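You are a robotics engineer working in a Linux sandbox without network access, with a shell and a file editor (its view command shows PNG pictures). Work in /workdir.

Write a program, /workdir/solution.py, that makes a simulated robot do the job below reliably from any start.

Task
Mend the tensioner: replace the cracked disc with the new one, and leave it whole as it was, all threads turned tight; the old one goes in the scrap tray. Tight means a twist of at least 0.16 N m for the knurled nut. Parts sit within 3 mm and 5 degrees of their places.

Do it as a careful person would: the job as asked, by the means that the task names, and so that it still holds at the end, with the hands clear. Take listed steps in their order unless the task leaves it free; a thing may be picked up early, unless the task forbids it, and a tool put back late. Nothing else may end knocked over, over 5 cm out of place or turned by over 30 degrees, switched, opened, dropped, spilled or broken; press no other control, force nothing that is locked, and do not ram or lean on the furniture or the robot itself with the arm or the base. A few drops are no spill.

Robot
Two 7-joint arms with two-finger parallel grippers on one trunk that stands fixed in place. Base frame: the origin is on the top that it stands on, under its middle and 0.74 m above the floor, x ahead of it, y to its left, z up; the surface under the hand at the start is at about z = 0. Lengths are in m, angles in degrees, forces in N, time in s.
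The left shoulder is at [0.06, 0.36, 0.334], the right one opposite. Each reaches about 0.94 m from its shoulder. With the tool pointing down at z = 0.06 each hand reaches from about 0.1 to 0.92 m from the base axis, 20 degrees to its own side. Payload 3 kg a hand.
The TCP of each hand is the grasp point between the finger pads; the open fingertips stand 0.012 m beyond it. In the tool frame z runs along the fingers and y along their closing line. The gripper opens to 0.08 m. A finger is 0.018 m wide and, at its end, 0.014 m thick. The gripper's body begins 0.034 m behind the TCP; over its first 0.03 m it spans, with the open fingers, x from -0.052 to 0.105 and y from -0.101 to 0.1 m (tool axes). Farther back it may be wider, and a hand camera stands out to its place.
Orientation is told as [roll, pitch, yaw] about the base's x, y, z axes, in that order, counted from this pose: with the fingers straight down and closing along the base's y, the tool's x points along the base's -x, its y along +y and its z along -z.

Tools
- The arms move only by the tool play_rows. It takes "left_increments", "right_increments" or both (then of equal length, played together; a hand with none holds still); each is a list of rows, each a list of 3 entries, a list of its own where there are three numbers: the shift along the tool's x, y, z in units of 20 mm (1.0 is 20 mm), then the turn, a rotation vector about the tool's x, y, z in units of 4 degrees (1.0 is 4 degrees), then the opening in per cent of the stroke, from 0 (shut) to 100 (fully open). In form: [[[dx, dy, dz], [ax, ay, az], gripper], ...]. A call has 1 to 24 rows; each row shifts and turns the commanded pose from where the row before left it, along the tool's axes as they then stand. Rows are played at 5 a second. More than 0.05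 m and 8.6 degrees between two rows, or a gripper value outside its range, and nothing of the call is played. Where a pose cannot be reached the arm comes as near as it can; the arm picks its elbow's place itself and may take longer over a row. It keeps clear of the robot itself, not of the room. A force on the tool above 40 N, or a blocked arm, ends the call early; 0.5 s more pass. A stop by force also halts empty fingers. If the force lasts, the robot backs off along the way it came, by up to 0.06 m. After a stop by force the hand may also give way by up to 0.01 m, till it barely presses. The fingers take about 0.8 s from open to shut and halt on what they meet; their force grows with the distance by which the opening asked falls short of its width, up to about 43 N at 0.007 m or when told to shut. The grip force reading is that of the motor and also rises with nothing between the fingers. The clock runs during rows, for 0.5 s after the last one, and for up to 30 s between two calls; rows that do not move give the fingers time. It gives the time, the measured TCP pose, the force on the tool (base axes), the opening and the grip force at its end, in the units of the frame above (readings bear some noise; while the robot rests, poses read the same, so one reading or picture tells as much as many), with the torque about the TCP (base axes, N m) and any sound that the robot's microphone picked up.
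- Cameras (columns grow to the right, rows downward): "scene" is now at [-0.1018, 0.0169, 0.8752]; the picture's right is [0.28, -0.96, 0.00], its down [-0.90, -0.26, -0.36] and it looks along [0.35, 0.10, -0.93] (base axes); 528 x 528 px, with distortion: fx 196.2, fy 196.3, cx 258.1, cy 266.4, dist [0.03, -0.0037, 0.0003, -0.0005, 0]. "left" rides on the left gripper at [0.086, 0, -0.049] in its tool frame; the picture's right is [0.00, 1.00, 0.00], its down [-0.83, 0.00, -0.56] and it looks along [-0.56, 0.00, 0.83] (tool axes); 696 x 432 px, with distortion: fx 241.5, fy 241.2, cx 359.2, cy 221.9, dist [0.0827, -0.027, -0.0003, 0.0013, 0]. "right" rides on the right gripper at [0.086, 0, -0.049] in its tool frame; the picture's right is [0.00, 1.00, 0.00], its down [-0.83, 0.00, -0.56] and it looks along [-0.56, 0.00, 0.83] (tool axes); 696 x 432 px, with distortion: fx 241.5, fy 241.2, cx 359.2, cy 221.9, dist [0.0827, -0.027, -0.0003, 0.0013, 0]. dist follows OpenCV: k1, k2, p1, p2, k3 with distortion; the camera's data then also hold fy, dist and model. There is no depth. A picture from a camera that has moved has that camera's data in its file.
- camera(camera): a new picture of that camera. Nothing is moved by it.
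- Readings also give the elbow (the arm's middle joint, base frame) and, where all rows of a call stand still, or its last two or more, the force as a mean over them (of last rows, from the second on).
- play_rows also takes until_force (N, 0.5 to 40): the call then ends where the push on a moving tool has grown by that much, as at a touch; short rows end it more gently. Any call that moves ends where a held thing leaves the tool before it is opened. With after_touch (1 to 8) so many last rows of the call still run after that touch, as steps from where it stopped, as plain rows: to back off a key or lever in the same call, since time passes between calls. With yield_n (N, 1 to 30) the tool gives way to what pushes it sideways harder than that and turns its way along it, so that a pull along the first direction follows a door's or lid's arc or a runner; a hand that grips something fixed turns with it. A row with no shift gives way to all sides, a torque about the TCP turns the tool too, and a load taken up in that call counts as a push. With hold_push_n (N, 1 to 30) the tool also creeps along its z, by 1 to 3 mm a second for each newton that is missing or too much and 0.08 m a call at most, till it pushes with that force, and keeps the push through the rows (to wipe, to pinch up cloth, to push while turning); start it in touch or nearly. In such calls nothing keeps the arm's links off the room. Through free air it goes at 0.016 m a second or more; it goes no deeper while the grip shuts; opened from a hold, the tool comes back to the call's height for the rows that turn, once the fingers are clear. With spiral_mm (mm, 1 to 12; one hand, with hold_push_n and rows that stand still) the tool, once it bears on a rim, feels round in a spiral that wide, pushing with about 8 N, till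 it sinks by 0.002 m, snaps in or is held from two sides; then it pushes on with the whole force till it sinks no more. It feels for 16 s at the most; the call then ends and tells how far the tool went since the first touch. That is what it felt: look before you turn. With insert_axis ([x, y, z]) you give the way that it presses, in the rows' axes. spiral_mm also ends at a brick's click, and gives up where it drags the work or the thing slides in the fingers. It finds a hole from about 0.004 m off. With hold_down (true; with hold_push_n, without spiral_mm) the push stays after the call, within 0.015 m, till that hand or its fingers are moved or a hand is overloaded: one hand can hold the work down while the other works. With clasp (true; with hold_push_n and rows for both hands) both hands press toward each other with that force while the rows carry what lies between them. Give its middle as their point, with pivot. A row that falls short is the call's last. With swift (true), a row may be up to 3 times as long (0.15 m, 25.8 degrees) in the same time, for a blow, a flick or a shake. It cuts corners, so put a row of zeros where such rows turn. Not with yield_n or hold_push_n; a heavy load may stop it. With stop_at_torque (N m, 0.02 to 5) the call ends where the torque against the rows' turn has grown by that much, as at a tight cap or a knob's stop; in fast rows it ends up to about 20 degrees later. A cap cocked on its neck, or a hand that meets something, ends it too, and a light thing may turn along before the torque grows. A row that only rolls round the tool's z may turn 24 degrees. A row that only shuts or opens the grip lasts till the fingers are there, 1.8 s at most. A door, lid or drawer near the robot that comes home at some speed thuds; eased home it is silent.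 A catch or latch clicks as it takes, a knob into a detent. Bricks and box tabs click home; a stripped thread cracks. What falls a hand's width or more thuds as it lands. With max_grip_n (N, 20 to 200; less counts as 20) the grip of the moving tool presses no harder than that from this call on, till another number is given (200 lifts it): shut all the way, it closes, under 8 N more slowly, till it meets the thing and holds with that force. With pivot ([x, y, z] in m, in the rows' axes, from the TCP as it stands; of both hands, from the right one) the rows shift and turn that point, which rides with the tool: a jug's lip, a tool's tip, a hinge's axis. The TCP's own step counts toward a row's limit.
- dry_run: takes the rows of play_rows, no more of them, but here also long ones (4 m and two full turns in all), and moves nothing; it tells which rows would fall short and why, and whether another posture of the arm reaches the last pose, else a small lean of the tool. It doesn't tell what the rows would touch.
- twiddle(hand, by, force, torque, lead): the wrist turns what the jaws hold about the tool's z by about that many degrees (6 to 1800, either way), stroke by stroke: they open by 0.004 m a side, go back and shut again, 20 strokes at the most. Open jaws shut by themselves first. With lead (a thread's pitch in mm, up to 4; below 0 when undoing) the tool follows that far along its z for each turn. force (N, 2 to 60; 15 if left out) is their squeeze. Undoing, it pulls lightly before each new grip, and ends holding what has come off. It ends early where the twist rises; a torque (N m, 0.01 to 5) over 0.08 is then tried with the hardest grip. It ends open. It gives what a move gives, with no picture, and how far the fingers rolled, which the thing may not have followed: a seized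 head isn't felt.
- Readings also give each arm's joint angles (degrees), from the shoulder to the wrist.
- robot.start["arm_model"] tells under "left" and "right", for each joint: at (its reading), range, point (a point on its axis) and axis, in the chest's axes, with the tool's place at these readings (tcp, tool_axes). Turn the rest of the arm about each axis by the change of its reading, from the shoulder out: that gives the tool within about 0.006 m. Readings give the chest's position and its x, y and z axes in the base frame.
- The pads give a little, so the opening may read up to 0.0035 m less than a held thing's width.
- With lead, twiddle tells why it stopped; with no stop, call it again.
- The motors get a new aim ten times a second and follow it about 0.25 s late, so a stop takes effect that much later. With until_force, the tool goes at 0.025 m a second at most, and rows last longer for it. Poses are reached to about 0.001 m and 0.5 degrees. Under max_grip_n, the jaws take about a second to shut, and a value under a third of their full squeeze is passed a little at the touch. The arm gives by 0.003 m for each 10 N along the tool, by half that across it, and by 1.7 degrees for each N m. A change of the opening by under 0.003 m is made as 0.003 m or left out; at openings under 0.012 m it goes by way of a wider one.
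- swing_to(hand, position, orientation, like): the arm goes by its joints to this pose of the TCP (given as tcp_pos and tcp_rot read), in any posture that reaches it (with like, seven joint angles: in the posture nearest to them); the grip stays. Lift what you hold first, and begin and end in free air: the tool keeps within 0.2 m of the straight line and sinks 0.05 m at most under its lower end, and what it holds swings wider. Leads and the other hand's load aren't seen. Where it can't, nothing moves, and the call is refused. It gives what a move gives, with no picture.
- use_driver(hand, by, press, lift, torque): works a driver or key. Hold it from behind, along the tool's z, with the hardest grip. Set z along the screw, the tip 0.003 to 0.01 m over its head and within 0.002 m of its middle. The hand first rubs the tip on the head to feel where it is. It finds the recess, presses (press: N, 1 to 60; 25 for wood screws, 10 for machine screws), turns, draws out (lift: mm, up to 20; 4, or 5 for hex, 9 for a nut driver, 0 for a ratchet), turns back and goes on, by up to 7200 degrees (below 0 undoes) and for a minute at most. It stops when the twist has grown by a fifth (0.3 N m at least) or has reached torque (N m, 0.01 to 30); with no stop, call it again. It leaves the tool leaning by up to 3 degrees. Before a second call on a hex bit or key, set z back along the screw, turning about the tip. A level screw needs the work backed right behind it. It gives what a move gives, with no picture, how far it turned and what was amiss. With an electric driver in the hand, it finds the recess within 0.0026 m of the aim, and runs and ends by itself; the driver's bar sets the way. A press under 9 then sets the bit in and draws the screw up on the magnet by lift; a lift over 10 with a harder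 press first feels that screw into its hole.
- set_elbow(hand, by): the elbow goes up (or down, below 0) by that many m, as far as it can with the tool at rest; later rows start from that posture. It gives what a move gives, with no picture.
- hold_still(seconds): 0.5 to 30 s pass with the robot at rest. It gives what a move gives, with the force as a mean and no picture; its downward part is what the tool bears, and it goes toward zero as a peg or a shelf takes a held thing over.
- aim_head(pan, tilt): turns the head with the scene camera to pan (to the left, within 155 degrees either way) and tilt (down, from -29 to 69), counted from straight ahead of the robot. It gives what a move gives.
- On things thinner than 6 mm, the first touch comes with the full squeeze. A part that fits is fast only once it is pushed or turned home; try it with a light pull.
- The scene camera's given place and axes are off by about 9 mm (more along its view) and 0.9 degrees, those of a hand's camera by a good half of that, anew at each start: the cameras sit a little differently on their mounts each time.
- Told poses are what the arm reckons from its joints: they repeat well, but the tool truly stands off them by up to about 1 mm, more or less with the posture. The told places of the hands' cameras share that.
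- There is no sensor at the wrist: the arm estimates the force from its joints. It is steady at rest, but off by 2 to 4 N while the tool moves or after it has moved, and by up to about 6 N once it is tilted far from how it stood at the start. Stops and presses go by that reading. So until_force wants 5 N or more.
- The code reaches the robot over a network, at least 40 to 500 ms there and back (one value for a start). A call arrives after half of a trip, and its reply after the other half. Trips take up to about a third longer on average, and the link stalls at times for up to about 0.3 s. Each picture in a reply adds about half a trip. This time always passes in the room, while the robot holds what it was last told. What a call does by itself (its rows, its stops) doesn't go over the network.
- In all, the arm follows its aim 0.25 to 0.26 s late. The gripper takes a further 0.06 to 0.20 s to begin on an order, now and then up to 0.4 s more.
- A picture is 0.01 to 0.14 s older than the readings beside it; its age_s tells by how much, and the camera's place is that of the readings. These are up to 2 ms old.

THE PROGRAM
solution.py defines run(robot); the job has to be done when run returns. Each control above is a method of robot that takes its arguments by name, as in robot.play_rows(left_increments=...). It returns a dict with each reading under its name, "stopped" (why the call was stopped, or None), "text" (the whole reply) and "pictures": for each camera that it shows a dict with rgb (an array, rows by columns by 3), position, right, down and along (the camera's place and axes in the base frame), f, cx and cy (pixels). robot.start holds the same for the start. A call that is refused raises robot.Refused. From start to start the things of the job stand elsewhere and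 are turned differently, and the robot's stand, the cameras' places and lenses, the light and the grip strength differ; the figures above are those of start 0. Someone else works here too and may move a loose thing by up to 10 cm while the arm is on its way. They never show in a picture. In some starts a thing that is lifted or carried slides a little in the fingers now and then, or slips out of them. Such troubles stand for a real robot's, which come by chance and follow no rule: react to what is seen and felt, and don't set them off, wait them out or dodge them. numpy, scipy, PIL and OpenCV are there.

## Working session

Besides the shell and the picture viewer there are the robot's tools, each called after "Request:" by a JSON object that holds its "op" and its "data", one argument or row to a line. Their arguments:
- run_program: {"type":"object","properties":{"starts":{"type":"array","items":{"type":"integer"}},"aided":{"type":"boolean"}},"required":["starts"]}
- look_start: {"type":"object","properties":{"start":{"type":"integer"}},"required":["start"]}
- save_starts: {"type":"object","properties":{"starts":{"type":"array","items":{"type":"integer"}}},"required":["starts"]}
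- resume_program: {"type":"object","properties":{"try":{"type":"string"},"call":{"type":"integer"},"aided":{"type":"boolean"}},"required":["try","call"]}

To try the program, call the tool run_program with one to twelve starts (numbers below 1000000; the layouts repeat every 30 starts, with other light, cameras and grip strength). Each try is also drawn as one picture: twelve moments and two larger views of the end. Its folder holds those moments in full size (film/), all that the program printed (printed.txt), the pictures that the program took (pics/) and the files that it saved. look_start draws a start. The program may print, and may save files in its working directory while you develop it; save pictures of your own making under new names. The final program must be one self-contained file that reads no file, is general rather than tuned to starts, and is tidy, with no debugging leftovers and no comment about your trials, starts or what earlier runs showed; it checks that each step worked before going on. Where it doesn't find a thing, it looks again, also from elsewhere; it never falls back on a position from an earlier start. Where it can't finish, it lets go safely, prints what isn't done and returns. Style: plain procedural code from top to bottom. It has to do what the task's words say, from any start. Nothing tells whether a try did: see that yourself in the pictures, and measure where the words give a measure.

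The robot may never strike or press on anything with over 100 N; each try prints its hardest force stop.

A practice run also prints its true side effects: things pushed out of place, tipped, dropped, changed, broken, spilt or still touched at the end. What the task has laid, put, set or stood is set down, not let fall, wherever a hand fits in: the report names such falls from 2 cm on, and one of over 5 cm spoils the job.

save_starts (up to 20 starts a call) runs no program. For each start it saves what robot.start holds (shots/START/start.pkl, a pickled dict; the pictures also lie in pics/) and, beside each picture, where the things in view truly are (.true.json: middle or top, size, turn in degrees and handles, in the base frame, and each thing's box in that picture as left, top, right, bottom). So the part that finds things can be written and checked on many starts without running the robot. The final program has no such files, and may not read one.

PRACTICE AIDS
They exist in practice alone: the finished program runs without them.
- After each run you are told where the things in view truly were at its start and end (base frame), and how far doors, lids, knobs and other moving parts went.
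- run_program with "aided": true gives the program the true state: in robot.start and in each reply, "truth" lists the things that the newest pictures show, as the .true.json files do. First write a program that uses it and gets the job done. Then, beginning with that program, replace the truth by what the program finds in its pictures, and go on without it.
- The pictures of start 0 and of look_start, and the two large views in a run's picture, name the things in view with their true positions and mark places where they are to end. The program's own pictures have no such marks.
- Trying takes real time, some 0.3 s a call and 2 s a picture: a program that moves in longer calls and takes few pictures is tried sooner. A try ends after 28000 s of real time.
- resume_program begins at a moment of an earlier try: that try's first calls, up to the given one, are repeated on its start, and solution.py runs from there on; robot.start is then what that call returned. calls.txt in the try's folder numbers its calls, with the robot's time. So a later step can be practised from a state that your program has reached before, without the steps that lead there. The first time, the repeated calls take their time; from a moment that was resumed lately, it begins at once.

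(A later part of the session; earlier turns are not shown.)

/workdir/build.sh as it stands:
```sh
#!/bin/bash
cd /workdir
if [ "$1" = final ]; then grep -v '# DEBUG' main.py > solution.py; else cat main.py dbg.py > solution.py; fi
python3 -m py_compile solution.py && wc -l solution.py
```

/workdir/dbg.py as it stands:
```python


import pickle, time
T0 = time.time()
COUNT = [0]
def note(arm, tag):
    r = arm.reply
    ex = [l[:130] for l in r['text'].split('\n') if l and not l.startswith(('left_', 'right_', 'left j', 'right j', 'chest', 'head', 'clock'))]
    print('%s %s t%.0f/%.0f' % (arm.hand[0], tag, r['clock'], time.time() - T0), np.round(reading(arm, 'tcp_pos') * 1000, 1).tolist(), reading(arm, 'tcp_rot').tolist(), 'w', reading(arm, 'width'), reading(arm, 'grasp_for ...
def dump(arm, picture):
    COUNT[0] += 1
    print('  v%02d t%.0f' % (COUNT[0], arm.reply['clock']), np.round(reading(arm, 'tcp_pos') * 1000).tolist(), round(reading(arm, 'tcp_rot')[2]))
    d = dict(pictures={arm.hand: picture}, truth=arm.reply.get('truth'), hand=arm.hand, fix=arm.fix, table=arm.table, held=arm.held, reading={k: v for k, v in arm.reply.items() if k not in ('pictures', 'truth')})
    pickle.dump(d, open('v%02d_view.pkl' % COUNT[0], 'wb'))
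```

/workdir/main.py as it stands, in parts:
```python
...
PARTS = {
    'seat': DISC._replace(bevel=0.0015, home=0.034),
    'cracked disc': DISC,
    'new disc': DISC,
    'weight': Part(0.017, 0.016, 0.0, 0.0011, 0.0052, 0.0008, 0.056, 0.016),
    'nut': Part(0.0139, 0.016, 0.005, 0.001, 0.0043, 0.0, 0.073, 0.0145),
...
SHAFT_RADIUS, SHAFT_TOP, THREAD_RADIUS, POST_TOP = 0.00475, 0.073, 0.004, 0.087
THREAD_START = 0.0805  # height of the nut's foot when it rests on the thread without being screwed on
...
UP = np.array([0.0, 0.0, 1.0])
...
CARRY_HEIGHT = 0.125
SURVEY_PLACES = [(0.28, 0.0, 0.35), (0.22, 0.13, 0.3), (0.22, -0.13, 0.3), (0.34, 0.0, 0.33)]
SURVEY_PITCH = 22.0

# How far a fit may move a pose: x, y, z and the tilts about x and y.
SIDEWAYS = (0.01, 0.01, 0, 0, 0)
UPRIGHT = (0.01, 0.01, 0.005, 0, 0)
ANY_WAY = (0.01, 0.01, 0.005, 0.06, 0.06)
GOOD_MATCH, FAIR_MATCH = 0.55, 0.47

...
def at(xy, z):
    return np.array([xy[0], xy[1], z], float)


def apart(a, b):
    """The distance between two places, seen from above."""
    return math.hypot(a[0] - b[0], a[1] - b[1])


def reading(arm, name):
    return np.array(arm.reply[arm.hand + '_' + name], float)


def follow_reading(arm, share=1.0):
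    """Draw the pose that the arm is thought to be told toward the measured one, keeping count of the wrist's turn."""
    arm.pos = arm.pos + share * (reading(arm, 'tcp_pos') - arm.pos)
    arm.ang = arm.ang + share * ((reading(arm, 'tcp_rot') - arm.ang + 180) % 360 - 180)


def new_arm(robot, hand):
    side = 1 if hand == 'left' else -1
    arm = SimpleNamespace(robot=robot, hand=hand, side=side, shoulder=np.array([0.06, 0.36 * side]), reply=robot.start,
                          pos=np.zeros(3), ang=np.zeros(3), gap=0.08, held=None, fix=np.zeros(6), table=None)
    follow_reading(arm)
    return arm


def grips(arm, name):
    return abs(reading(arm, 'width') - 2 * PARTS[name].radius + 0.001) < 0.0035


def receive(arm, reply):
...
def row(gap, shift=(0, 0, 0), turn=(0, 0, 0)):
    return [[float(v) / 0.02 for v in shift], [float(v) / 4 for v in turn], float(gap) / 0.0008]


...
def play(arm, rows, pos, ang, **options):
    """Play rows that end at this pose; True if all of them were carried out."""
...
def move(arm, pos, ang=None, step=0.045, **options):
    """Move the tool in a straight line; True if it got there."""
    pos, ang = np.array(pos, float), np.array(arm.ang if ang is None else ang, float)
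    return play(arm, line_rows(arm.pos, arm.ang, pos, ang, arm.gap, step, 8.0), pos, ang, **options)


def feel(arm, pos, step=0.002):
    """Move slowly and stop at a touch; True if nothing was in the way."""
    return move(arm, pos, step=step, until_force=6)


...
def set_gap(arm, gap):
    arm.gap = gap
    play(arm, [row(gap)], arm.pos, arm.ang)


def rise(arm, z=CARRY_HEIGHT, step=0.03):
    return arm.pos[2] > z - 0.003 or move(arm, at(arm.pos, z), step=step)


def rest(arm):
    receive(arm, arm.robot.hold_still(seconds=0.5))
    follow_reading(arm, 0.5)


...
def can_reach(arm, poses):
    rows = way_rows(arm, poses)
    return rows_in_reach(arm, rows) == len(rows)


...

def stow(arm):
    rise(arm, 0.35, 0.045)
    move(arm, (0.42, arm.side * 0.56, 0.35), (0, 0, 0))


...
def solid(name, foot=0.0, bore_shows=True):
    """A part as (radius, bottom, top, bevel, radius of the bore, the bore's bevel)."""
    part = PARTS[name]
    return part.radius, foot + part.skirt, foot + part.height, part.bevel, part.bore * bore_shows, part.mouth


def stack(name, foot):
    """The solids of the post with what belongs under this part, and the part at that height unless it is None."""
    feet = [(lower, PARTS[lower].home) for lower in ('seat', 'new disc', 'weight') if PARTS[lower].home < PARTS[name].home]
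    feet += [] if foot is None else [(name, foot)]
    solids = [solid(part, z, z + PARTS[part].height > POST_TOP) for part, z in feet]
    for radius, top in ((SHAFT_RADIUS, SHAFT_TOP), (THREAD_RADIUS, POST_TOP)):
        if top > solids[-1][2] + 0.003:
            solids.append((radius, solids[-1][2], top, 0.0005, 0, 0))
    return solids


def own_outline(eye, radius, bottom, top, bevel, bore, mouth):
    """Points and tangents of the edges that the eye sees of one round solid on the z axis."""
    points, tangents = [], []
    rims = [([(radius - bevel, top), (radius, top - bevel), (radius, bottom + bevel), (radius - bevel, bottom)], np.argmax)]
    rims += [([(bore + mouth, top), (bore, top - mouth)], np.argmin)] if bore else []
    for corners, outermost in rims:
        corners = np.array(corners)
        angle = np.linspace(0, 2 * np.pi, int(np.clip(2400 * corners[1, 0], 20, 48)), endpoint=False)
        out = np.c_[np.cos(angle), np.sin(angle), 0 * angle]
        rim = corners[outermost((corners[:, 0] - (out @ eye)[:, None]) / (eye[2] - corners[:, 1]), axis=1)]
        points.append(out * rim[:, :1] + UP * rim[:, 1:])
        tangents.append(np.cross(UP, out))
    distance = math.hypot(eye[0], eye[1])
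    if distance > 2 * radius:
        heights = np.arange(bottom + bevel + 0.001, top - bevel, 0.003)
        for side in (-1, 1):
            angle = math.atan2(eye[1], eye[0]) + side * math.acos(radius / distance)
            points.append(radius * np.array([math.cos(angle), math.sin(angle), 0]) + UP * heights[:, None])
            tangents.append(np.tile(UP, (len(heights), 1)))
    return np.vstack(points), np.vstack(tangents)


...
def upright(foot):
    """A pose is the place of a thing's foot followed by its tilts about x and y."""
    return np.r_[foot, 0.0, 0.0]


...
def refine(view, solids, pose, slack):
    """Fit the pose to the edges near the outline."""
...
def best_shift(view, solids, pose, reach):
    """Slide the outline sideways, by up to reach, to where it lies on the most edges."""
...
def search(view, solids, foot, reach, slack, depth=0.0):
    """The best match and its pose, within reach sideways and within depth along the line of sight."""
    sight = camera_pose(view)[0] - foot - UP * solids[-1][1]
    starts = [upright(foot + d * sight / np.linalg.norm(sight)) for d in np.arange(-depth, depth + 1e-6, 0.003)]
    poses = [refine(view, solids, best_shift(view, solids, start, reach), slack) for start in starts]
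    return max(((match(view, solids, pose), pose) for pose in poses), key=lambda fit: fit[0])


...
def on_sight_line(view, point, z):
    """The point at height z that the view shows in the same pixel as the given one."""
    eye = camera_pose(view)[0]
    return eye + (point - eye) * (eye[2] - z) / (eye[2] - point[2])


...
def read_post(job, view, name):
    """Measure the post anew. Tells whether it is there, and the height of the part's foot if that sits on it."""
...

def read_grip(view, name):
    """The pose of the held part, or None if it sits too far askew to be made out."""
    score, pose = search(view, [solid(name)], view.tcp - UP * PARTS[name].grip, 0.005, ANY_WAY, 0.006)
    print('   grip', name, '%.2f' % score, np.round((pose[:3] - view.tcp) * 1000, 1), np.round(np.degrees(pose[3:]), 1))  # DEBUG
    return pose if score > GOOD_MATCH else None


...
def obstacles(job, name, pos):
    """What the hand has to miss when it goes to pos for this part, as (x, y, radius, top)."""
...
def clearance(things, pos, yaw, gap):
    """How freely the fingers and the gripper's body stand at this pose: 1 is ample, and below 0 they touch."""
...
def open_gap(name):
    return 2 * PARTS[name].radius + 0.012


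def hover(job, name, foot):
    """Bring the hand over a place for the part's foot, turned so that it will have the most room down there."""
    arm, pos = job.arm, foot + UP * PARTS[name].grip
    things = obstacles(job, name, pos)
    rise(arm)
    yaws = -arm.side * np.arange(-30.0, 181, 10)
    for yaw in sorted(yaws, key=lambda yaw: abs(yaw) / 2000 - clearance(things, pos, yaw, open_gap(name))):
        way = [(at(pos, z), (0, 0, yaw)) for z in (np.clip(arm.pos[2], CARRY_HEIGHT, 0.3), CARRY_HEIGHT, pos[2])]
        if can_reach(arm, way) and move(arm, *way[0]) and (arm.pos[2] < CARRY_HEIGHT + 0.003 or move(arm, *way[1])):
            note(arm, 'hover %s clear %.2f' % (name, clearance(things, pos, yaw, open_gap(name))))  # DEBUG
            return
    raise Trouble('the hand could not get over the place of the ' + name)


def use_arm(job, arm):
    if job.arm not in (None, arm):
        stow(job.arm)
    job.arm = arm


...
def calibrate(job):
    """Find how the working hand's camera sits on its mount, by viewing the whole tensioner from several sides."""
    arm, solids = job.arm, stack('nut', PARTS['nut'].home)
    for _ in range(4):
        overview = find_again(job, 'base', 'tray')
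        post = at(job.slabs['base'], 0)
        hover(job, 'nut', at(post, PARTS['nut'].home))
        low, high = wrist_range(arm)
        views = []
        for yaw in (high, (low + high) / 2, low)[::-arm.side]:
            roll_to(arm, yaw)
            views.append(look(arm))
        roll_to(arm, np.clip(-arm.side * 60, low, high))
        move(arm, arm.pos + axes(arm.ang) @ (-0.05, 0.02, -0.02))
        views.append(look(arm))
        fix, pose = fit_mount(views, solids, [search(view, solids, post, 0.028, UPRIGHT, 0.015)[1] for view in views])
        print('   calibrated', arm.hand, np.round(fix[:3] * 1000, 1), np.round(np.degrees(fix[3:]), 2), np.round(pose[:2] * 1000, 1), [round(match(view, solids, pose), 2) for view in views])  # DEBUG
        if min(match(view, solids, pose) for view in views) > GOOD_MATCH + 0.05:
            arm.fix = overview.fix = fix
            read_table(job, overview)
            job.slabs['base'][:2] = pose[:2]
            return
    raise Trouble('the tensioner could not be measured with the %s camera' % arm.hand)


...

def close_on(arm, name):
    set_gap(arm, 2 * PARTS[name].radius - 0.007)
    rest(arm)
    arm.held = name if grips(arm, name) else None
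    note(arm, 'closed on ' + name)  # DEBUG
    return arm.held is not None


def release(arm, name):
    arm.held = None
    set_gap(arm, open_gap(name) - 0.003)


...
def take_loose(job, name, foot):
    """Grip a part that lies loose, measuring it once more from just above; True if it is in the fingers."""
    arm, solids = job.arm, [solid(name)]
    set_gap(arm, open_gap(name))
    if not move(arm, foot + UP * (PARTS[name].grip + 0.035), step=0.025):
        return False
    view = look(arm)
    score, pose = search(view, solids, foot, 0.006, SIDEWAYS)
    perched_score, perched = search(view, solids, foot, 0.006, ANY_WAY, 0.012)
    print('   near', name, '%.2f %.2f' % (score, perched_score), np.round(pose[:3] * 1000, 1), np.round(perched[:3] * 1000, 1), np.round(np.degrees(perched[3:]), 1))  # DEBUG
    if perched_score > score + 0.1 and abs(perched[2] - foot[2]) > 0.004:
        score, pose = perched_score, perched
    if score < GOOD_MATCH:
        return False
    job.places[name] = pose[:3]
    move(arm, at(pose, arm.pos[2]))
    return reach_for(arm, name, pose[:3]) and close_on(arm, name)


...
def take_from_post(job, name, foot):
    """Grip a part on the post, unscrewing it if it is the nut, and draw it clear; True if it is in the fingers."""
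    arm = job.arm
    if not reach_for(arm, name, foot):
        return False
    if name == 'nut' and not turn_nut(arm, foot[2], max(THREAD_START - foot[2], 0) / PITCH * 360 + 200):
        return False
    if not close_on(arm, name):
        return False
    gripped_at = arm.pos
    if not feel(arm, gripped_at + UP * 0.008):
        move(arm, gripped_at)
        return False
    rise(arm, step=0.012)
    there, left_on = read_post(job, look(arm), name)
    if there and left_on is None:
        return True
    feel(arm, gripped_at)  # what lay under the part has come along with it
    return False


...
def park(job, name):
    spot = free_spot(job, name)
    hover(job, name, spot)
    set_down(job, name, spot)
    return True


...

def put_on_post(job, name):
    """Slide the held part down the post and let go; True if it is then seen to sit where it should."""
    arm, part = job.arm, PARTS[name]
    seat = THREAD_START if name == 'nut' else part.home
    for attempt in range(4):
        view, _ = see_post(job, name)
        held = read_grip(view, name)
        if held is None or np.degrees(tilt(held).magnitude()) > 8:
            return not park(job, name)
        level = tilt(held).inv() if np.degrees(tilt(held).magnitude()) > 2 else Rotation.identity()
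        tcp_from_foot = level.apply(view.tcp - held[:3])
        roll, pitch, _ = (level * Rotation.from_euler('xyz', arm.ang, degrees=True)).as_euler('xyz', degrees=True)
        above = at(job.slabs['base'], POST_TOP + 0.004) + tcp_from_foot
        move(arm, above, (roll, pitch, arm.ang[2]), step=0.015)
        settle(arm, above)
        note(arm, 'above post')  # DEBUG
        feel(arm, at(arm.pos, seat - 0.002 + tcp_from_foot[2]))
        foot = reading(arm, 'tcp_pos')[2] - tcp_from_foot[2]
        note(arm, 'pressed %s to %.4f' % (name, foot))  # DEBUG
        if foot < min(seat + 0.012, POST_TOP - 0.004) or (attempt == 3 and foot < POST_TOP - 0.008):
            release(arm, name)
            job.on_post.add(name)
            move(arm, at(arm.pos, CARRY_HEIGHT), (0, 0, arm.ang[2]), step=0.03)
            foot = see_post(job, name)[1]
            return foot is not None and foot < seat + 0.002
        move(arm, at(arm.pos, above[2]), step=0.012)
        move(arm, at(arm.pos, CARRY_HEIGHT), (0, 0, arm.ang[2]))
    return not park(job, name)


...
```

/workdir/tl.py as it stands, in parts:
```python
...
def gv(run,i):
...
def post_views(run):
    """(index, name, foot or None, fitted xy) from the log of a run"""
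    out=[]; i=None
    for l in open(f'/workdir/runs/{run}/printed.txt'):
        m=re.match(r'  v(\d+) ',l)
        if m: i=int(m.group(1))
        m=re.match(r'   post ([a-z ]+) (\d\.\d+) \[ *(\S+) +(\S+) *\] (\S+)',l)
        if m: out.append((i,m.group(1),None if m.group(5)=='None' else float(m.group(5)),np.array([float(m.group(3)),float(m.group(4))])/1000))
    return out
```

```bash
cd /workdir && cp main.py old/main_v1.py && python3 - <<'E'
s=open('main.py').read()
def rep(a,b):
    global s
    assert s.count(a)==1,(s.count(a),a)
    s=s.replace(a,b)
rep('''    solids = [solid(part, z, z + PARTS[part].height > POST_TOP) for part, z in feet]
''','''    solids = [solid(part, z, z == feet[-1][1]) for part, z in feet]
''')
rep('''            solids.append((radius, solids[-1][2], top, 0.0005, 0, 0))''','''            solids.append((radius, solids[-1][2], top, 0, 0, 0))''')
rep('''    """Points and tangents of the edges that the eye sees of one round solid on the z axis."""
    points, tangents = [], []
    rims = [([(radius - bevel, top), (radius, top - bevel), (radius, bottom + bevel), (radius - bevel, bottom)], np.argmax)]
    rims += [([(bore + mouth, top), (bore, top - mouth)], np.argmin)] if bore else []
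''','''    """Points and tangents of the edges that the eye sees of one round solid on the z axis; of a pin, its flanks only."""
    points, tangents = [np.zeros((0, 3))], [np.zeros((0, 3))]
    profile = [(radius - bevel, top), (radius, top - bevel), (radius, bottom + bevel), (radius - bevel, bottom)]
    rims = [(profile, np.argmax)] if bevel else []
    rims += [([(bore + mouth, top), (bore, top - mouth)], np.argmin)] if bore else []
''')
rep('''        heights = np.arange(bottom + bevel + 0.001, top - bevel, 0.003)''','''        heights = np.arange(bottom + bevel + 0.0015, top - bevel - 0.0005, 0.003)''')
rep('''    poses = [refine(view, solids, best_shift(view, solids, start, reach), slack) for start in starts]
''','''    starts = [best_shift(view, solids, start, reach) for start in starts] + [upright(foot)]
    poses = [refine(view, solids, start, slack) for start in starts]
''')
rep('''def read_grip(view, name):
    """The pose of the held part, or None if it sits too far askew to be made out."""
    score, pose = search(view, [solid(name)], view.tcp - UP * PARTS[name].grip, 0.005, ANY_WAY, 0.006)
''','''def read_grip(arm, view):
    """The pose of the held part, or None if it sits too far askew to be made out."""
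    name, foot = arm.held, view.tcp - UP * arm.grip
    score, pose = search(view, [solid(name)], foot, 0.005, ANY_WAY, 0.006)
    print('   free grip', np.round((pose[:3] - view.tcp) * 1000, 1), 'expected %.1f' % (-1000 * arm.grip))  # DEBUG
    if abs(pose[2] - foot[2]) < 0.002:  # it hasn't slid, and the height at which it was gripped is the surer figure
        top = UP * PARTS[name].height
        pose[:3] = on_sight_line(view, pose[:3] + top, (foot + top)[2]) - top
''')
rep("held = read_grip(view, name)","held = read_grip(arm, view)")
rep('''                          pos=np.zeros(3), ang=np.zeros(3), gap=0.08, held=None, fix=np.zeros(6), table=None)''',
'''                          pos=np.zeros(3), ang=np.zeros(3), gap=0.08, held=None, grip=0.0, fix=np.zeros(6), table=None)''')
rep('''def close_on(arm, name):
    set_gap(arm, 2 * PARTS[name].radius - 0.007)
    rest(arm)
    arm.held = name if grips(arm, name) else None
''','''def close_on(arm, name, foot):
    set_gap(arm, 2 * PARTS[name].radius - 0.007)
    rest(arm)
    arm.held = name if grips(arm, name) else None
    arm.grip = reading(arm, 'tcp_pos')[2] - foot
''')
rep("and close_on(arm, name)\n","and close_on(arm, name, pose[2])\n")
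rep("    if not close_on(arm, name):\n","    if not close_on(arm, name, max(foot[2], THREAD_START) if name == 'nut' else foot[2]):\n")
rep('''def put_on_post(job, name):
    """Slide the held part down the post and let go; True if it is then seen to sit where it should."""
    arm, part = job.arm, PARTS[name]
    seat = THREAD_START if name == 'nut' else part.home
    for attempt in range(4):
''','''def circle(arm, radius):
    """Press down a little and go once round a small circle, so that a bore which has caught on an edge drops past it."""
    press = np.array([0, 0, 0.0025])
    ring = [press + radius * np.array([math.cos(a), math.sin(a), 0]) for a in np.linspace(0, 2 * np.pi, 11)]
    steps = np.diff([np.zeros(3), press, *ring, press], axis=0)
    play(arm, [row(arm.gap, step) for step in steps], arm.pos - press, arm.ang)
    note(arm, 'circled %.1f' % (1000 * radius))  # DEBUG


def slide_down(arm, bottom):
    """Lower the held part along the post till the TCP is at this height; True if it got there."""
    caught_at, radius = math.inf, 0.0
    while radius < 0.002:
        feel(arm, at(arm.pos, bottom - 0.002))
        if arm.pos[2] < bottom + 0.002:
            return True
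        radius = 0.0008 if arm.pos[2] < caught_at - 0.002 else radius + 0.0005
        caught_at = min(caught_at, arm.pos[2])
        circle(arm, radius)
    return False


def put_on_post(job, name):
    """Slide the held part down the post and let go; True if it is then seen to sit where it should."""
    arm = job.arm
    seat = THREAD_START if name == 'nut' else PARTS[name].home
    if apart(job.slabs['base'], arm.shoulder) < TOO_NEAR:
        return not park(job, name)
    for _ in range(3):
''')
rep('''        feel(arm, at(arm.pos, seat - 0.002 + tcp_from_foot[2]))
        foot = reading(arm, 'tcp_pos')[2] - tcp_from_foot[2]
        note(arm, 'pressed %s to %.4f' % (name, foot))  # DEBUG
        if foot < min(seat + 0.012, POST_TOP - 0.004) or (attempt == 3 and foot < POST_TOP - 0.008):
            release(arm, name)
''','''        if slide_down(arm, seat + tcp_from_foot[2]):
            note(arm, 'pressed %s to %.4f' % (name, reading(arm, 'tcp_pos')[2] - tcp_from_foot[2]))  # DEBUG
            release(arm, name)
''')
rep('''def stow(arm):
    rise(arm, 0.35, 0.045)
    move(arm, (0.42, arm.side * 0.56, 0.35), (0, 0, 0))
''','''def swing(arm, station):
    """Go by a high way to one of the arm's stations, and stand there with the elbow straight up."""
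    (x, y, z), joints = station
    pos, ang = np.array([x, arm.side * y, z]), np.zeros(3)
    rise(arm, z, 0.045)
    if move(arm, pos, ang):
        try:
            receive(arm, arm.robot.swing_to(hand=arm.hand, position=list(pos), orientation=list(ang), like=joints))
        except arm.robot.Refused:
            print('   swing refused')  # DEBUG
            pass
        follow_reading(arm)
    note(arm, 'swung %s' % reading(arm, 'joint angles'))  # DEBUG
''')
rep('''SURVEY_PITCH = 22.0
''','''SURVEY_PITCH = 22.0
TOO_NEAR = 0.29  # an arm is too tightly folded for fine work within this distance of its shoulder

# Stations of the left hand, with the joint angles to stand in; the right one's are their mirror images.
ASIDE = (0.42, 0.56, 0.35), [-29, -22, 0, 140, 0, 62, -29]
READY = (0.3, 0.0, 0.35), [56, -18, 0, 137, 0, 61, 56]
''')
rep('''    if job.arm not in (None, arm):
        stow(job.arm)
    job.arm = arm
''','''    if job.arm is not arm:
        if job.arm:
            swing(job.arm, ASIDE)
        job.arm = arm
        swing(arm, READY)
''')
rep("        stow(arm)\n","        swing(arm, ASIDE)\n")
rep("    stow(job.arm)","    swing(job.arm, ASIDE)")
rep('''    things = obstacles(job, name, pos)
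    rise(arm)
    yaws = -arm.side * np.arange(-30.0, 181, 10)
    for yaw in sorted(yaws, key=lambda yaw: abs(yaw) / 2000 - clearance(things, pos, yaw, open_gap(name))):
        way = [(at(pos, z), (0, 0, yaw)) for z in (np.clip(arm.pos[2], CARRY_HEIGHT, 0.3), CARRY_HEIGHT, pos[2])]
        if can_reach(arm, way) and move(arm, *way[0]) and (arm.pos[2] < CARRY_HEIGHT + 0.003 or move(arm, *way[1])):
            note(arm, 'hover %s clear %.2f' % (name, clearance(things, pos, yaw, open_gap(name))))  # DEBUG
            return
''','''    things = obstacles(job, name, pos)
    yaws = sorted(-arm.side * np.arange(-30.0, 181, 10),
                  key=lambda yaw: abs(yaw) / 2000 - clearance(things, pos, yaw, open_gap(name)))
    rise(arm)
    for _ in range(2):
        for yaw in yaws:
            way = [(at(pos, z), (0, 0, yaw)) for z in (np.clip(arm.pos[2], CARRY_HEIGHT, 0.3), CARRY_HEIGHT, pos[2])]
            if can_reach(arm, way) and move(arm, *way[0]) and (arm.pos[2] < CARRY_HEIGHT + 0.003 or move(arm, *way[1])):
                note(arm, 'hover %s clear %.2f' % (name, clearance(things, pos, yaw, open_gap(name))))  # DEBUG
                return
        swing(arm, READY)
''')
rep('''        hover(job, 'nut', at(post, PARTS['nut'].home))
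        low, high''','''        outward = post[:2] - arm.shoulder
        stand = arm.shoulder + outward * max((TOO_NEAR + 0.01) / np.linalg.norm(outward), 1)
        hover(job, 'nut', at(stand, PARTS['nut'].home))
        low, high''')
open('main.py','w').write(s)
E
cat > tmp/t17.py <<'E'
exec(open('/workdir/tl.py').read())
for run,ref in (('017_start35',(0.1143,0.1045)),('017_start30',(0.3007,0.111))):
    for i,name,foot,xy in post_views(run):
        if run=='017_start35' and 25<i<48: continue
        job=SimpleNamespace(slabs={'base':np.array([ref[0]+0.003,ref[1]-0.002,0])})
        t=time.time(); print(i,foot,end=' '); read_post(job,gv(run,i)[0],name)
print(time.time()-t)
E
python3 tmp/t17.py | grep -v "^      foot"; ./build.sh
```

```text
11 0.073    post nut 0.85 [114.6 104.6] 0.073 bare 0.69 home 0.85
12 None    post nut 0.79 [114.7 104.8] None bare 0.79 home 0.57
14 0.056    post weight 0.86 [114.2 104.6] 0.056 bare 0.56 home 0.86
15 None    post weight 0.85 [114.3 104.7] None bare 0.85 home 0.67
17 0.045    post cracked disc 0.86 [114.2 104.8] 0.045 bare 0.59 home 0.86
18 None    post cracked disc 0.83 [114.2 104.4] None bare 0.83 home 0.51
24 None    post new disc 0.75 [113.6 104.1] None bare 0.75 home 0.49
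25 None    post new disc 0.72 [113.6 104. ] None bare 0.72 home 0.43
48 None    post new disc 0.79 [113.7 104. ] None bare 0.79 home 0.49
49 0.045    post new disc 0.86 [114.1 103.9] 0.045 bare 0.54 home 0.86
52 None    post weight 0.87 [113.8 104.1] None bare 0.87 home 0.37
53 None    post weight 0.84 [113.8 104.1] None bare 0.84 home 0.55
54 None    post weight 0.84 [113.7 104. ] None bare 0.84 home 0.43
55 None    post weight 0.80 [113.5 104.1] None bare 0.80 home 0.35
56 0.0575    post weight 0.84 [114.4 104.3] 0.056 bare 0.51 home 0.84
59 None    post nut 0.86 [114.5 104.3] None bare 0.86 home 0.54
60 None    post nut 0.83 [114.4 104.3] None bare 0.83 home 0.56
61 0.0805    post nut 0.84 [114.1 104.2] 0.0805 bare 0.73 home 0.64
62 0.0805    post nut 0.85 [114.  104.3] 0.0805 bare 0.74 home 0.66
63 0.0745    post nut 0.80 [113.8 104.6] 0.0745 bare 0.65 home 0.78
64 0.073    post nut 0.85 [114.2 104.2] 0.073 bare 0.71 home 0.85
11 0.073    post nut 0.87 [301.  110.9] 0.073 bare 0.75 home 0.87
12 None    post nut 0.81 [301.2 111.1] None bare 0.81 home 0.57
14 0.056    post weight 0.89 [301.1 111.2] 0.056 bare 0.61 home 0.89
15 None    post weight 0.89 [301.2 110.6] None bare 0.89 home 0.76
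17 0.045    post cracked disc 0.87 [301.1 110.6] 0.045 bare 0.57 home 0.87
18 None    post cracked disc 0.76 [300.8 111.2] None bare 0.76 home 0.52
24 None    post new disc 0.78 [300.7 111. ] None bare 0.78 home 0.49
25 0.045    post new disc 0.78 [300.3 111.3] 0.045 bare 0.46 home 0.78
30 None    post weight 0.81 [300.5 111.1] None bare 0.81 home 0.53
31 0.056    post weight 0.80 [300.5 110.8] 0.056 bare 0.52 home 0.80
34 None    post nut 0.79 [300.4 110.9] None bare 0.79 home 0.53
35 0.0805    post nut 0.83 [300.7 111. ] 0.0805 bare 0.66 home 0.62
36 0.0805    post nut 0.82 [300.6 111. ] 0.0805 bare 0.68 home 0.63
37 0.0745    post nut 0.82 [300.4 111.1] 0.0745 bare 0.69 home 0.80
38 0.073    post nut 0.86 [300.4 111.1] 0.073 bare 0.70 home 0.86
0.3809535503387451
1061 solution.py
```

```bash
cd /workdir && python3 - <<'E'
s=open('main.py').read()
a='''    caught_at, radius = math.inf, 0.0
    while radius < 0.002:
        feel(arm, at(arm.pos, bottom - 0.002))
        if arm.pos[2] < bottom + 0.002:
            return True
        radius = 0.0008 if arm.pos[2] < caught_at - 0.002 else radius + 0.0005
        caught_at = min(caught_at, arm.pos[2])
        circle(arm, radius)
    return False
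'''
b='''    caught_at, radius = math.inf, 0.0
    while True:
        feel(arm, at(arm.pos, bottom - 0.002))
        if arm.pos[2] < bottom + 0.002:
            return True
        radius = 0.0008 if arm.pos[2] < caught_at - 0.002 else radius + 0.0005
        if radius > 0.002:
            return False
        caught_at = min(caught_at, arm.pos[2])
        circle(arm, radius)
'''
assert a in s
open('main.py','w').write(s.replace(a,b))
d=open('dbg.py').read()
if 'log.txt' not in d:
    d+='''import builtins
def print(*a, **k):
    with open('log.txt', 'a') as f: builtins.print(*a, **k, file=f)
    if str(a[0]).startswith(('The tens', 'Stopped')): builtins.print(*a, 'real %.0f s' % (time.time() - T0))
'''
    d=d.replace("ex = [l[:130] for l","ex = [l.replace('the force on the tool changed by as much as was asked', 'touch').split('; the commanded')[0][:130] for l")
    open('dbg.py','w').write(d)
t=open('tl.py').read().replace("{run}/printed.txt","{run}/'+('printed.txt' if run<'018' else 'log.txt')+'")
open('tl.py','w').write(t)
E
./build.sh
```

```text
1066 solution.py
```

Request:
{"op": "run_program", "data": {
  "starts": [65,31,32,33,34,36,37,39]
}}

```text
start 65: the program ran to its end; ended at 577 s after 351 calls; force stops 0; side effects: none; picture: runs/018_start65/film.png
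truly, at the start (base frame, m): tensioner base middle [0.114, 0.105, 0.043], turned -88.0 degrees; disc middle [0.199, -0.142, 0.014], turned 85.0 degrees; brass weight middle [0.114, 0.105, 0.064], turned -88.0 degrees; knurled nut middle [0.114, 0.105, 0.081], turned -88.0 degrees; cracked disc middle [0.114, 0.105, 0.05], turned -88.0 degrees; scrap tin top [0.25, 0.262, 0.004], turned -97.0 degrees; tensioner leaflet middle [0.528, 0.149, 0.133], turned -90.0 degrees; tensioner parts board middle [0.222, -0.141, 0.008], turned -104.0 degrees; scrap tray middle [0.25, 0.262, 0.013], turned -97.0 degrees
truly, at the end (base frame, m): tensioner base middle [0.114, 0.105, 0.043], turned -88.0 degrees; disc middle [0.114, 0.105, 0.05], turned 146.0 degrees; brass weight middle [0.114, 0.105, 0.064], turned -87.0 degrees; knurled nut middle [0.114, 0.105, 0.081], turned -132.0 degrees; cracked disc middle [0.249, 0.262, 0.01], turned -28.0 degrees; scrap tin top [0.25, 0.262, 0.004], turned -97.0 degrees
The tensioner is mended, its nut is tight, and the cracked disc lies in the scrap tray. real 1374 s

start 31: the program ran to its end; ended at 738 s after 419 calls; force stops 0; side effects: none; picture: runs/018_start31/film.png
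truly, at the start (base frame, m): tensioner base middle [0.289, -0.017, 0.043], turned -107.0 degrees; disc middle [0.294, -0.29, 0.014], turned -115.0 degrees; brass weight middle [0.289, -0.017, 0.064], turned -107.0 degrees; knurled nut middle [0.289, -0.017, 0.081], turned -107.0 degrees; cracked disc middle [0.289, -0.017, 0.05], turned -107.0 degrees; scrap tin top [0.257, 0.181, 0.004], turned -67.0 degrees; tensioner leaflet middle [0.541, 0.125, 0.133], turned -90.0 degrees; tensioner parts board middle [0.292, -0.246, 0.008], turned -85.0 degrees; scrap tray middle [0.257, 0.181, 0.013], turned -67.0 degrees
truly, at the end (base frame, m): tensioner base middle [0.289, -0.017, 0.043], turned -107.0 degrees; disc middle [0.289, -0.017, 0.05], turned -96.0 degrees; brass weight middle [0.29, -0.017, 0.064], turned -104.0 degrees; knurled nut middle [0.192, -0.06, 0.008], turned 131.0 degrees; cracked disc middle [0.257, 0.181, 0.01], turned -140.0 degrees; scrap tin top [0.257, 0.181, 0.004], turned -67.0 degrees
Stopped: could not take hold of the nut. Not done: fit the nut; turn the nut tight; check the scrap tray. real 1418 s

start 32: the program ran to its end; ended at 537 s after 306 calls; force stops 0; side effects: none; picture: runs/018_start32/film.png
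truly, at the start (base frame, m): tensioner base middle [0.309, 0.023, 0.043], turned -78.0 degrees; disc middle [0.35, -0.188, 0.014], turned -64.0 degrees; brass weight middle [0.309, 0.023, 0.064], turned -78.0 degrees; knurled nut middle [0.309, 0.023, 0.081], turned -78.0 degrees; cracked disc middle [0.309, 0.023, 0.05], turned -78.0 degrees; scrap tin top [0.289, 0.214, 0.004], turned -58.0 degrees; tensioner leaflet middle [0.588, 0.028, 0.133], turned -96.0 degrees; tensioner parts board middle [0.355, -0.189, 0.008], turned -100.0 degrees; scrap tray middle [0.289, 0.214, 0.013], turned -58.0 degrees
truly, at the end (base frame, m): tensioner base middle [0.309, 0.022, 0.043], turned -78.0 degrees; seat plate middle [0.309, 0.023, 0.039], turned -77.0 degrees; disc middle [0.309, 0.023, 0.05], turned -83.0 degrees; brass weight middle [0.309, 0.022, 0.064], turned -75.0 degrees; knurled nut middle [0.309, 0.022, 0.081], turned -78.0 degrees; cracked disc middle [0.288, 0.215, 0.01], turned -57.0 degrees; scrap tin top [0.289, 0.214, 0.004], turned -58.0 degrees
The tensioner is mended, its nut is tight, and the cracked disc lies in the scrap tray. real 1307 s

start 33: the program ran to its end; ended at 473 s after 280 calls; force stops 0; side effects: none; picture: runs/018_start33/film.png
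truly, at the start (base frame, m): tensioner base middle [0.282, -0.074, 0.043], turned -115.0 degrees; disc middle [0.317, -0.306, 0.014], turned -42.0 degrees; brass weight middle [0.282, -0.074, 0.064], turned -115.0 degrees; knurled nut middle [0.282, -0.074, 0.081], turned -115.0 degrees; cracked disc middle [0.282, -0.074, 0.05], turned -115.0 degrees; scrap tin top [0.322, 0.145, 0.004], turned -83.0 degrees; tensioner leaflet middle [0.574, -0.148, 0.133], turned -103.0 degrees; tensioner parts board middle [0.322, -0.282, 0.008], turned -86.0 degrees; scrap tray middle [0.322, 0.145, 0.013], turned -83.0 degrees
truly, at the end (base frame, m): tensioner base middle [0.282, -0.074, 0.043], turned -115.0 degrees; seat plate middle [0.282, -0.074, 0.039], turned -115.0 degrees; disc middle [0.282, -0.074, 0.05], turned -33.0 degrees; brass weight middle [0.282, -0.074, 0.064], turned -116.0 degrees; knurled nut middle [0.282, -0.074, 0.081], turned -85.0 degrees; cracked disc middle [0.319, 0.145, 0.01], turned -156.0 degrees; scrap tin top [0.322, 0.145, 0.004], turned -83.0 degrees
The tensioner is mended, its nut is tight, and the cracked disc lies in the scrap tray. real 1134 s

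start 34: the program ran to its end; ended at 540 s after 375 calls; force stops 0; side effects: none; picture: runs/018_start34/film.png
truly, at the start (base frame, m): tensioner base middle [0.172, -0.104, 0.043], turned -50.0 degrees; disc middle [0.235, -0.247, 0.013], turned -116.0 degrees; brass weight middle [0.172, -0.104, 0.064], turned -50.0 degrees; knurled nut middle [0.172, -0.104, 0.081], turned -50.0 degrees; cracked disc middle [0.172, -0.104, 0.05], turned -50.0 degrees; scrap tin top [0.241, 0.072, 0.004], turned -100.0 degrees; tensioner leaflet middle [0.481, -0.017, 0.133], turned -96.0 degrees; tensioner parts board middle [0.236, -0.336, 0.008], turned -97.0 degrees; scrap tray middle [0.241, 0.072, 0.013], turned -100.0 degrees
truly, at the end (base frame, m): tensioner base middle [0.172, -0.104, 0.043], turned -50.0 degrees; disc middle [0.172, -0.104, 0.05], turned 48.0 degrees; brass weight middle [0.172, -0.104, 0.064], turned -45.0 degrees; knurled nut middle [0.172, -0.104, 0.081], turned 97.0 degrees; cracked disc middle [0.24, 0.074, 0.01], turned -99.0 degrees; scrap tin top [0.241, 0.072, 0.004], turned -100.0 degrees
The tensioner is mended, its nut is tight, and the cracked disc lies in the scrap tray. real 1343 s

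start 36: the program ran to its end; ended at 459 s after 273 calls; force stops 0; side effects: none; picture: runs/018_start36/film.png
truly, at the start (base frame, m): tensioner base middle [0.212, 0.063, 0.043], turned -57.0 degrees; disc middle [0.262, -0.082, 0.014], turned -80.0 degrees; brass weight middle [0.212, 0.063, 0.064], turned -57.0 degrees; knurled nut middle [0.212, 0.063, 0.081], turned -57.0 degrees; cracked disc middle [0.212, 0.063, 0.05], turned -57.0 degrees; scrap tin top [0.266, 0.258, 0.004], turned -85.0 degrees; tensioner leaflet middle [0.539, -0.031, 0.133], turned -94.0 degrees; scrap tray middle [0.266, 0.258, 0.013], turned -85.0 degrees
truly, at the end (base frame, m): tensioner base middle [0.212, 0.063, 0.043], turned -57.0 degrees; seat plate middle [0.212, 0.063, 0.039], turned -57.0 degrees; disc middle [0.212, 0.063, 0.05], turned -180.0 degrees; brass weight middle [0.212, 0.063, 0.064], turned -58.0 degrees; knurled nut middle [0.212, 0.063, 0.081], turned -74.0 degrees; cracked disc middle [0.264, 0.257, 0.01], turned -17.0 degrees; scrap tin top [0.266, 0.258, 0.004], turned -85.0 degrees
The tensioner is mended, its nut is tight, and the cracked disc lies in the scrap tray. real 1166 s

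start 37: the program ran to its end; ended at 481 s after 279 calls; force stops 0; side effects: none; picture: runs/018_start37/film.png
truly, at the start (base frame, m): tensioner base middle [0.336, 0.068, 0.043], turned -136.0 degrees; disc middle [0.298, -0.068, 0.014], turned -174.0 degrees; brass weight middle [0.336, 0.068, 0.064], turned -136.0 degrees; knurled nut middle [0.336, 0.068, 0.081], turned -136.0 degrees; cracked disc middle [0.336, 0.068, 0.05], turned -136.0 degrees; scrap tin top [0.298, 0.297, 0.004], turned -80.0 degrees; tensioner leaflet middle [0.542, 0.124, 0.133], turned -88.0 degrees; scrap tray middle [0.298, 0.297, 0.013], turned -80.0 degrees; tensioner parts board middle [0.286, -0.121, 0.008], turned -87.0 degrees
truly, at the end (base frame, m): tensioner base middle [0.336, 0.068, 0.043], turned -136.0 degrees; seat plate middle [0.336, 0.069, 0.039], turned -136.0 degrees; disc middle [0.336, 0.068, 0.05], turned 66.0 degrees; brass weight middle [0.336, 0.068, 0.064], turned -136.0 degrees; knurled nut middle [0.336, 0.068, 0.081], turned -124.0 degrees; cracked disc middle [0.296, 0.298, 0.01], turned -165.0 degrees; scrap tin top [0.298, 0.297, 0.004], turned -80.0 degrees; scrap tray middle [0.298, 0.297, 0.013], turned -80.0 degrees
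The tensioner is mended, its nut is tight, and the cracked disc lies in the scrap tray. real 1200 s

start 39: the program ran to its end; ended at 569 s after 298 calls; force stops 0; side effects: none; picture: runs/018_start39/film.png
truly, at the start (base frame, m): tensioner base middle [0.132, -0.062, 0.043], turned -80.0 degrees; disc middle [0.258, -0.182, 0.014], turned -57.0 degrees; brass weight middle [0.132, -0.062, 0.064], turned -80.0 degrees; knurled nut middle [0.132, -0.062, 0.081], turned -80.0 degrees; cracked disc middle [0.132, -0.062, 0.05], turned -80.0 degrees; scrap tin top [0.237, 0.143, 0.004], turned -98.0 degrees; tensioner leaflet middle [0.481, 0.028, 0.133], turned -81.0 degrees
truly, at the end (base frame, m): tensioner base middle [0.132, -0.061, 0.043], turned -80.0 degrees; seat plate middle [0.132, -0.062, 0.039], turned -73.0 degrees; disc middle [0.132, -0.061, 0.05], turned -47.0 degrees; brass weight middle [0.131, -0.062, 0.064], turned -69.0 degrees; knurled nut middle [0.132, -0.061, 0.081], turned 45.0 degrees; cracked disc middle [0.236, 0.142, 0.01], turned -29.0 degrees; scrap tin top [0.237, 0.143, 0.004], turned -98.0 degrees
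The tensioner is mended, its nut is tight, and the cracked disc lies in the scrap tray. real 1282 s
```

```bash
cd /workdir && grep -n "" runs/018_start31/log.txt | tail -n 150 | grep -v "slab " | cut -c1-150 | head -90
```

```text
90:r stop t347/794 [256.8, 180.7, 18.5] [0.1, 0.0, -10.0] w 0.0445 33.4 F [-0.3, -0.1, 0.9] ['stopped in row 8 (right hand): touch']
91:r set down cracked disc t347/794 [256.8, 180.7, 18.5] [0.1, 0.0, -10.0] w 0.0445 33.4 F [-0.3, -0.1, 0.9] ['stopped in row 8 (right hand): touch']
92:  v25 t351 [256.0, 180.0, 79.0] -10
93:   find cracked disc 22 0.88 [256.5 180.8   4. ]
94:  v26 t359 [280.0, 0.0, 350.0] 0
98:   find new disc 27 0.80 [ 293.4 -289.3    8. ]
99:r swung [-28.8 -24.6  -0.2 141.3   0.   63.4 -28.9] t368/826 [420.1, -559.9, 350.1] [0.1, 0.0, -0.1] w 0.0554 0.0 F [-0.4, 1.3, 0.3] 
100:l swung [ 54.6 -20.9   1.5 138.    0.9  62.7  55.7] t374/836 [299.9, 0.4, 349.8] [-0.3, 0.1, 0.1] w 0.0801 0.0 F [0.1, -0.1, 0.3] 
101:l hover new disc clear 1.00 t379/843 [293.2, -288.9, 123.9] [0.2, 0.0, 0.0] w 0.0801 0.1 F [0.8, 1.3, -0.1] 
102:  v27 t381 [293.0, -288.0, 124.0] 0
103:   find new disc 6 0.90 [ 294.1 -290.3    8. ]
104:  v28 t386 [294.0, -290.0, 56.0] 0
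105:   near new disc 0.92 0.95 [ 294.1 -290.5    8. ] [ 294.3 -290.5    7.6] [0.1 1. ]
106:l closed on new disc t395/867 [294.3, -290.3, 22.8] [0.2, 0.0, 0.0] w 0.045 34.5 F [1.0, 0.4, -0.6] 
107:l hover new disc clear 1.00 t400/876 [288.5, -17.8, 125.1] [0.1, -0.2, 19.8] w 0.045 34.9 F [-0.8, 0.0, 0.2] 
108:  v29 t401 [288.0, -18.0, 125.0] 20
109:   post new disc 0.64 [288.5 -17.7] None bare 0.64 home 0.36
110:   free grip [  0.5   0.2 -14.9] expected -14.8
111:   grip new disc 0.86 [  0.3   0.2 -14.8] [ 0.3 -0.2]
112:l above post t404/886 [288.3, -17.9, 106.0] [0.1, -0.2, 19.7] w 0.045 34.1 F [0.5, 0.4, -1.3] 
113:l stop t410/898 [288.9, -17.2, 59.6] [0.1, -0.2, 19.7] w 0.045 35.4 F [0.0, 1.4, -0.1] ['stopped in row 24 (left hand): touch']
114:l pressed new disc to 0.0448 t410/898 [288.9, -17.2, 59.6] [0.1, -0.2, 19.7] w 0.045 35.4 F [0.0, 1.4, -0.1] ['stopped in row 24 (left hand): touc
115:  v30 t414 [288.0, -17.0, 125.0] 20
116:   post new disc 0.74 [288.2 -17.2] 0.045 bare 0.48 home 0.74
117:      foot 0.0450
118:l hover weight clear 1.00 t418/912 [185.0, 59.4, 125.6] [-0.3, -0.2, -9.7] w 0.0549 0.1 F [1.0, 0.6, -1.2] 
119:  v31 t419 [185.0, 59.0, 125.0] -10
120:   find weight 19 0.90 [184.1  59.8   0. ]
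121:  v32 t426 [183.0, 60.0, 52.0] -10
122:   near weight 0.79 0.88 [184.7  59.5   0. ] [185.3  59.3  -0.6] [-0.8  0.4]
123:l closed on weight t439/942 [185.4, 59.0, 16.3] [-0.1, 0.0, -9.6] w 0.0328 35.5 F [0.1, 0.0, -0.9] 
124:l hover weight clear 1.00 t442/952 [288.6, -16.3, 124.1] [-0.1, 0.1, 0.0] w 0.0328 35.1 F [-0.8, 0.5, -1.8] 
125:  v33 t444 [288.0, -17.0, 124.0] 0
126:   post weight 0.79 [288.  -17.2] None bare 0.79 home 0.48
127:   free grip [  0.    0.  -16.2] expected -16.3
128:   grip weight 0.92 [  0.3   0.  -16.3] [0.2 0.1]
129:l above post t446/962 [287.7, -17.1, 106.9] [-0.1, 0.0, 0.0] w 0.0328 35.5 F [0.0, 0.5, -2.2] 
130:l stop t450/971 [287.9, -17.8, 88.8] [-0.1, 0.0, 0.0] w 0.0328 35.2 F [0.0, 0.7, 0.1] ['stopped in row 12 (left hand): touch']
131:l circled 0.8 t453/986 [287.9, -17.9, 88.8] [-0.2, -0.1, 0.0] w 0.0328 35.4 F [2.2, -0.2, 3.5] 
132:l stop t454/991 [287.9, -17.9, 88.8] [-0.1, 0.0, 0.0] w 0.0328 35.1 F [0.2, 0.2, -0.3] ['stopped in row 2 (left hand): touch']
133:l circled 1.3 t458/1005 [289.4, -17.7, 86.1] [-0.2, -0.2, 0.2] w 0.0328 35.2 F [5.7, 0.6, -2.2] 
134:l stop t460/1015 [289.1, -17.8, 82.9] [-0.2, -0.3, 0.2] w 0.0328 35.1 F [4.2, 1.3, -3.0] ['stopped in row 4 (left hand): touch']
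135:l circled 0.8 t463/1029 [289.1, -17.7, 80.2] [-0.3, 0.0, -0.2] w 0.0328 34.9 F [6.3, 1.5, -2.6] 
136:l stop t466/1041 [289.3, -17.8, 72.1] [-0.3, 0.0, -0.2] w 0.0328 35.6 F [3.9, 1.8, -0.9] ['stopped in row 6 (left hand): touch']
137:l pressed weight to 0.0558 t466/1041 [289.3, -17.8, 72.1] [-0.3, 0.0, -0.2] w 0.0328 35.6 F [3.9, 1.8, -0.9] ['stopped in row 6 (left hand): touch
138:  v34 t470 [287.0, -18.0, 124.0] 0
139:   post weight 0.84 [288.1 -17.5] 0.056 bare 0.63 home 0.84
140:      foot 0.0557
141:l hover nut clear 1.00 t473/1053 [169.0, -14.3, 125.4] [0.2, -0.2, -0.1] w 0.0426 0.0 F [1.2, 0.4, -0.2] 
142:  v35 t474 [170.0, -14.0, 126.0] 0
143:   find nut 20 0.69 [250.9 174.3   4. ]
144:  v36 t481 [280.0, 0.0, 350.0] 0
148:l swung [-2.860e+01 -2.450e+01 -4.000e-01  1.412e+02 -1.000e-01  6.340e+01
149: -2.900e+01] t489/1077 [420.1, 559.8, 350.1] [-0.1, 0.0, -0.1] w 0.0426 0.1 F [0.0, 0.0, -0.5] 
150:r swung [ 54.8 -20.8   1.5 137.9   0.4  62.8  55.9] t496/1084 [300.1, 0.1, 350.1] [0.0, -0.2, 0.0] w 0.0554 0.1 F [-0.3, -0.9, 1.1] 
151:r hover nut clear -0.76 t500/1090 [249.8, 174.3, 124.7] [0.2, 0.1, 49.9] w 0.0554 0.0 F [-1.7, -0.5, 0.9] 
152:  v37 t501 [250.0, 174.0, 125.0] 50
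153:   find nut 24 0.55 None
154:  v38 t509 [280.0, -0.0, 350.0] 0
158:   find nut 18 0.70 [171.  -13.7   0. ]
159:r hover nut clear 1.00 t516/1115 [170.5, -13.5, 125.1] [-0.1, 0.3, 0.0] w 0.0554 0.2 F [0.9, 0.7, -1.0] 
160:  v39 t517 [170.0, -14.0, 125.0] 0
161:   find nut 36 0.67 [170.4 -14.2   0. ]
162:  v40 t524 [171.0, -14.0, 49.0] 0
163:   near nut 0.53 0.63 [170.  -14.5   0. ] [179.8 -15.4  -7.6] [-2.3 -8.2]
164:r hover nut clear 1.00 t529/1134 [170.1, -13.9, 124.7] [0.0, 0.2, 0.0] w 0.0364 0.1 F [-0.9, 0.4, -1.6] 
165:  v41 t531 [170.0, -14.0, 125.0] 0
166:   find nut 30 0.62 [170.2 -14.3   0. ]
167:  v42 t537 [171.0, -14.0, 49.0] 0
168:   near nut 0.56 0.62 [169.9 -14.5   0. ] [172.7 -14.5  -2.6] [ 0.4 -0.8]
169:r closed on nut t546/1159 [169.9, -14.2, 14.8] [0.1, -0.2, 0.0] w 0.0265 34.8 F [-1.1, -0.1, 0.3] 
170:r SLIPPED nut t550/1168 [288.9, -17.1, 124.6] [-0.1, 0.2, 0.2] w 0.0187 0.3 F [-0.5, 0.1, 0.0] ['stopped in row 3 (right hand): the held thing lef
171:  v43 t552 [289.0, -17.0, 124.0] 0
172:   post nut 0.84 [288.9 -17.2] None bare 0.84 home 0.60
173:  v44 t558 [280.0, -0.0, 350.0] 0
177:   find nut 16 0.76 [191.5 -59.9   0. ]
178:r hover nut clear 0.63 t565/1194 [191.3, -60.0, 125.1] [0.0, 0.0, -0.1] w 0.0369 0.2 F [-0.2, 0.4, 0.5] 
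179:  v45 t567 [191.0, -60.0, 125.0] 0
180:   find nut 28 0.64 [192.4 -60.    0. ]
181:  v46 t573 [193.0, -60.0, 50.0] 0
182:   near nut 0.52 0.68 [191.9 -60.1   0. ] [197.1 -60.3  -8.2] [ 0.5 16.7]
183:r stop t580/1214 [197.6, -60.5, 12.3] [0.0, 0.0, -0.1] w 0.04 0.0 F [0.4, -0.2, -0.2] ['stopped in row 11 (right hand): touch']
184:r hover nut clear 0.45 t584/1220 [196.4, -60.2, 124.7] [0.0, -0.1, -0.1] w 0.0369 0.0 F [-0.6, 1.0, -0.3] 
185:  v47 t586 [196.0, -60.0, 125.0] 0
186:   find nut 27 0.60 [ 454.6 -325.3    0. ]
187:  v48 t593 [280.0, 0.0, 350.0] 0
191:r hover nut clear 1.00 t600/1243 [454.1, -325.8, 125.2] [0.0, 0.0, 0.1] w 0.0369 0.1 F [-0.8, -1.1, 0.7] 
192:  v49 t601 [454.0, -326.0, 125.0] 0
193:   find nut 5 0.57 [ 664.9 -397.7    0. ]
194:  v50 t608 [281.0, 0.0, 350.0] 0
```

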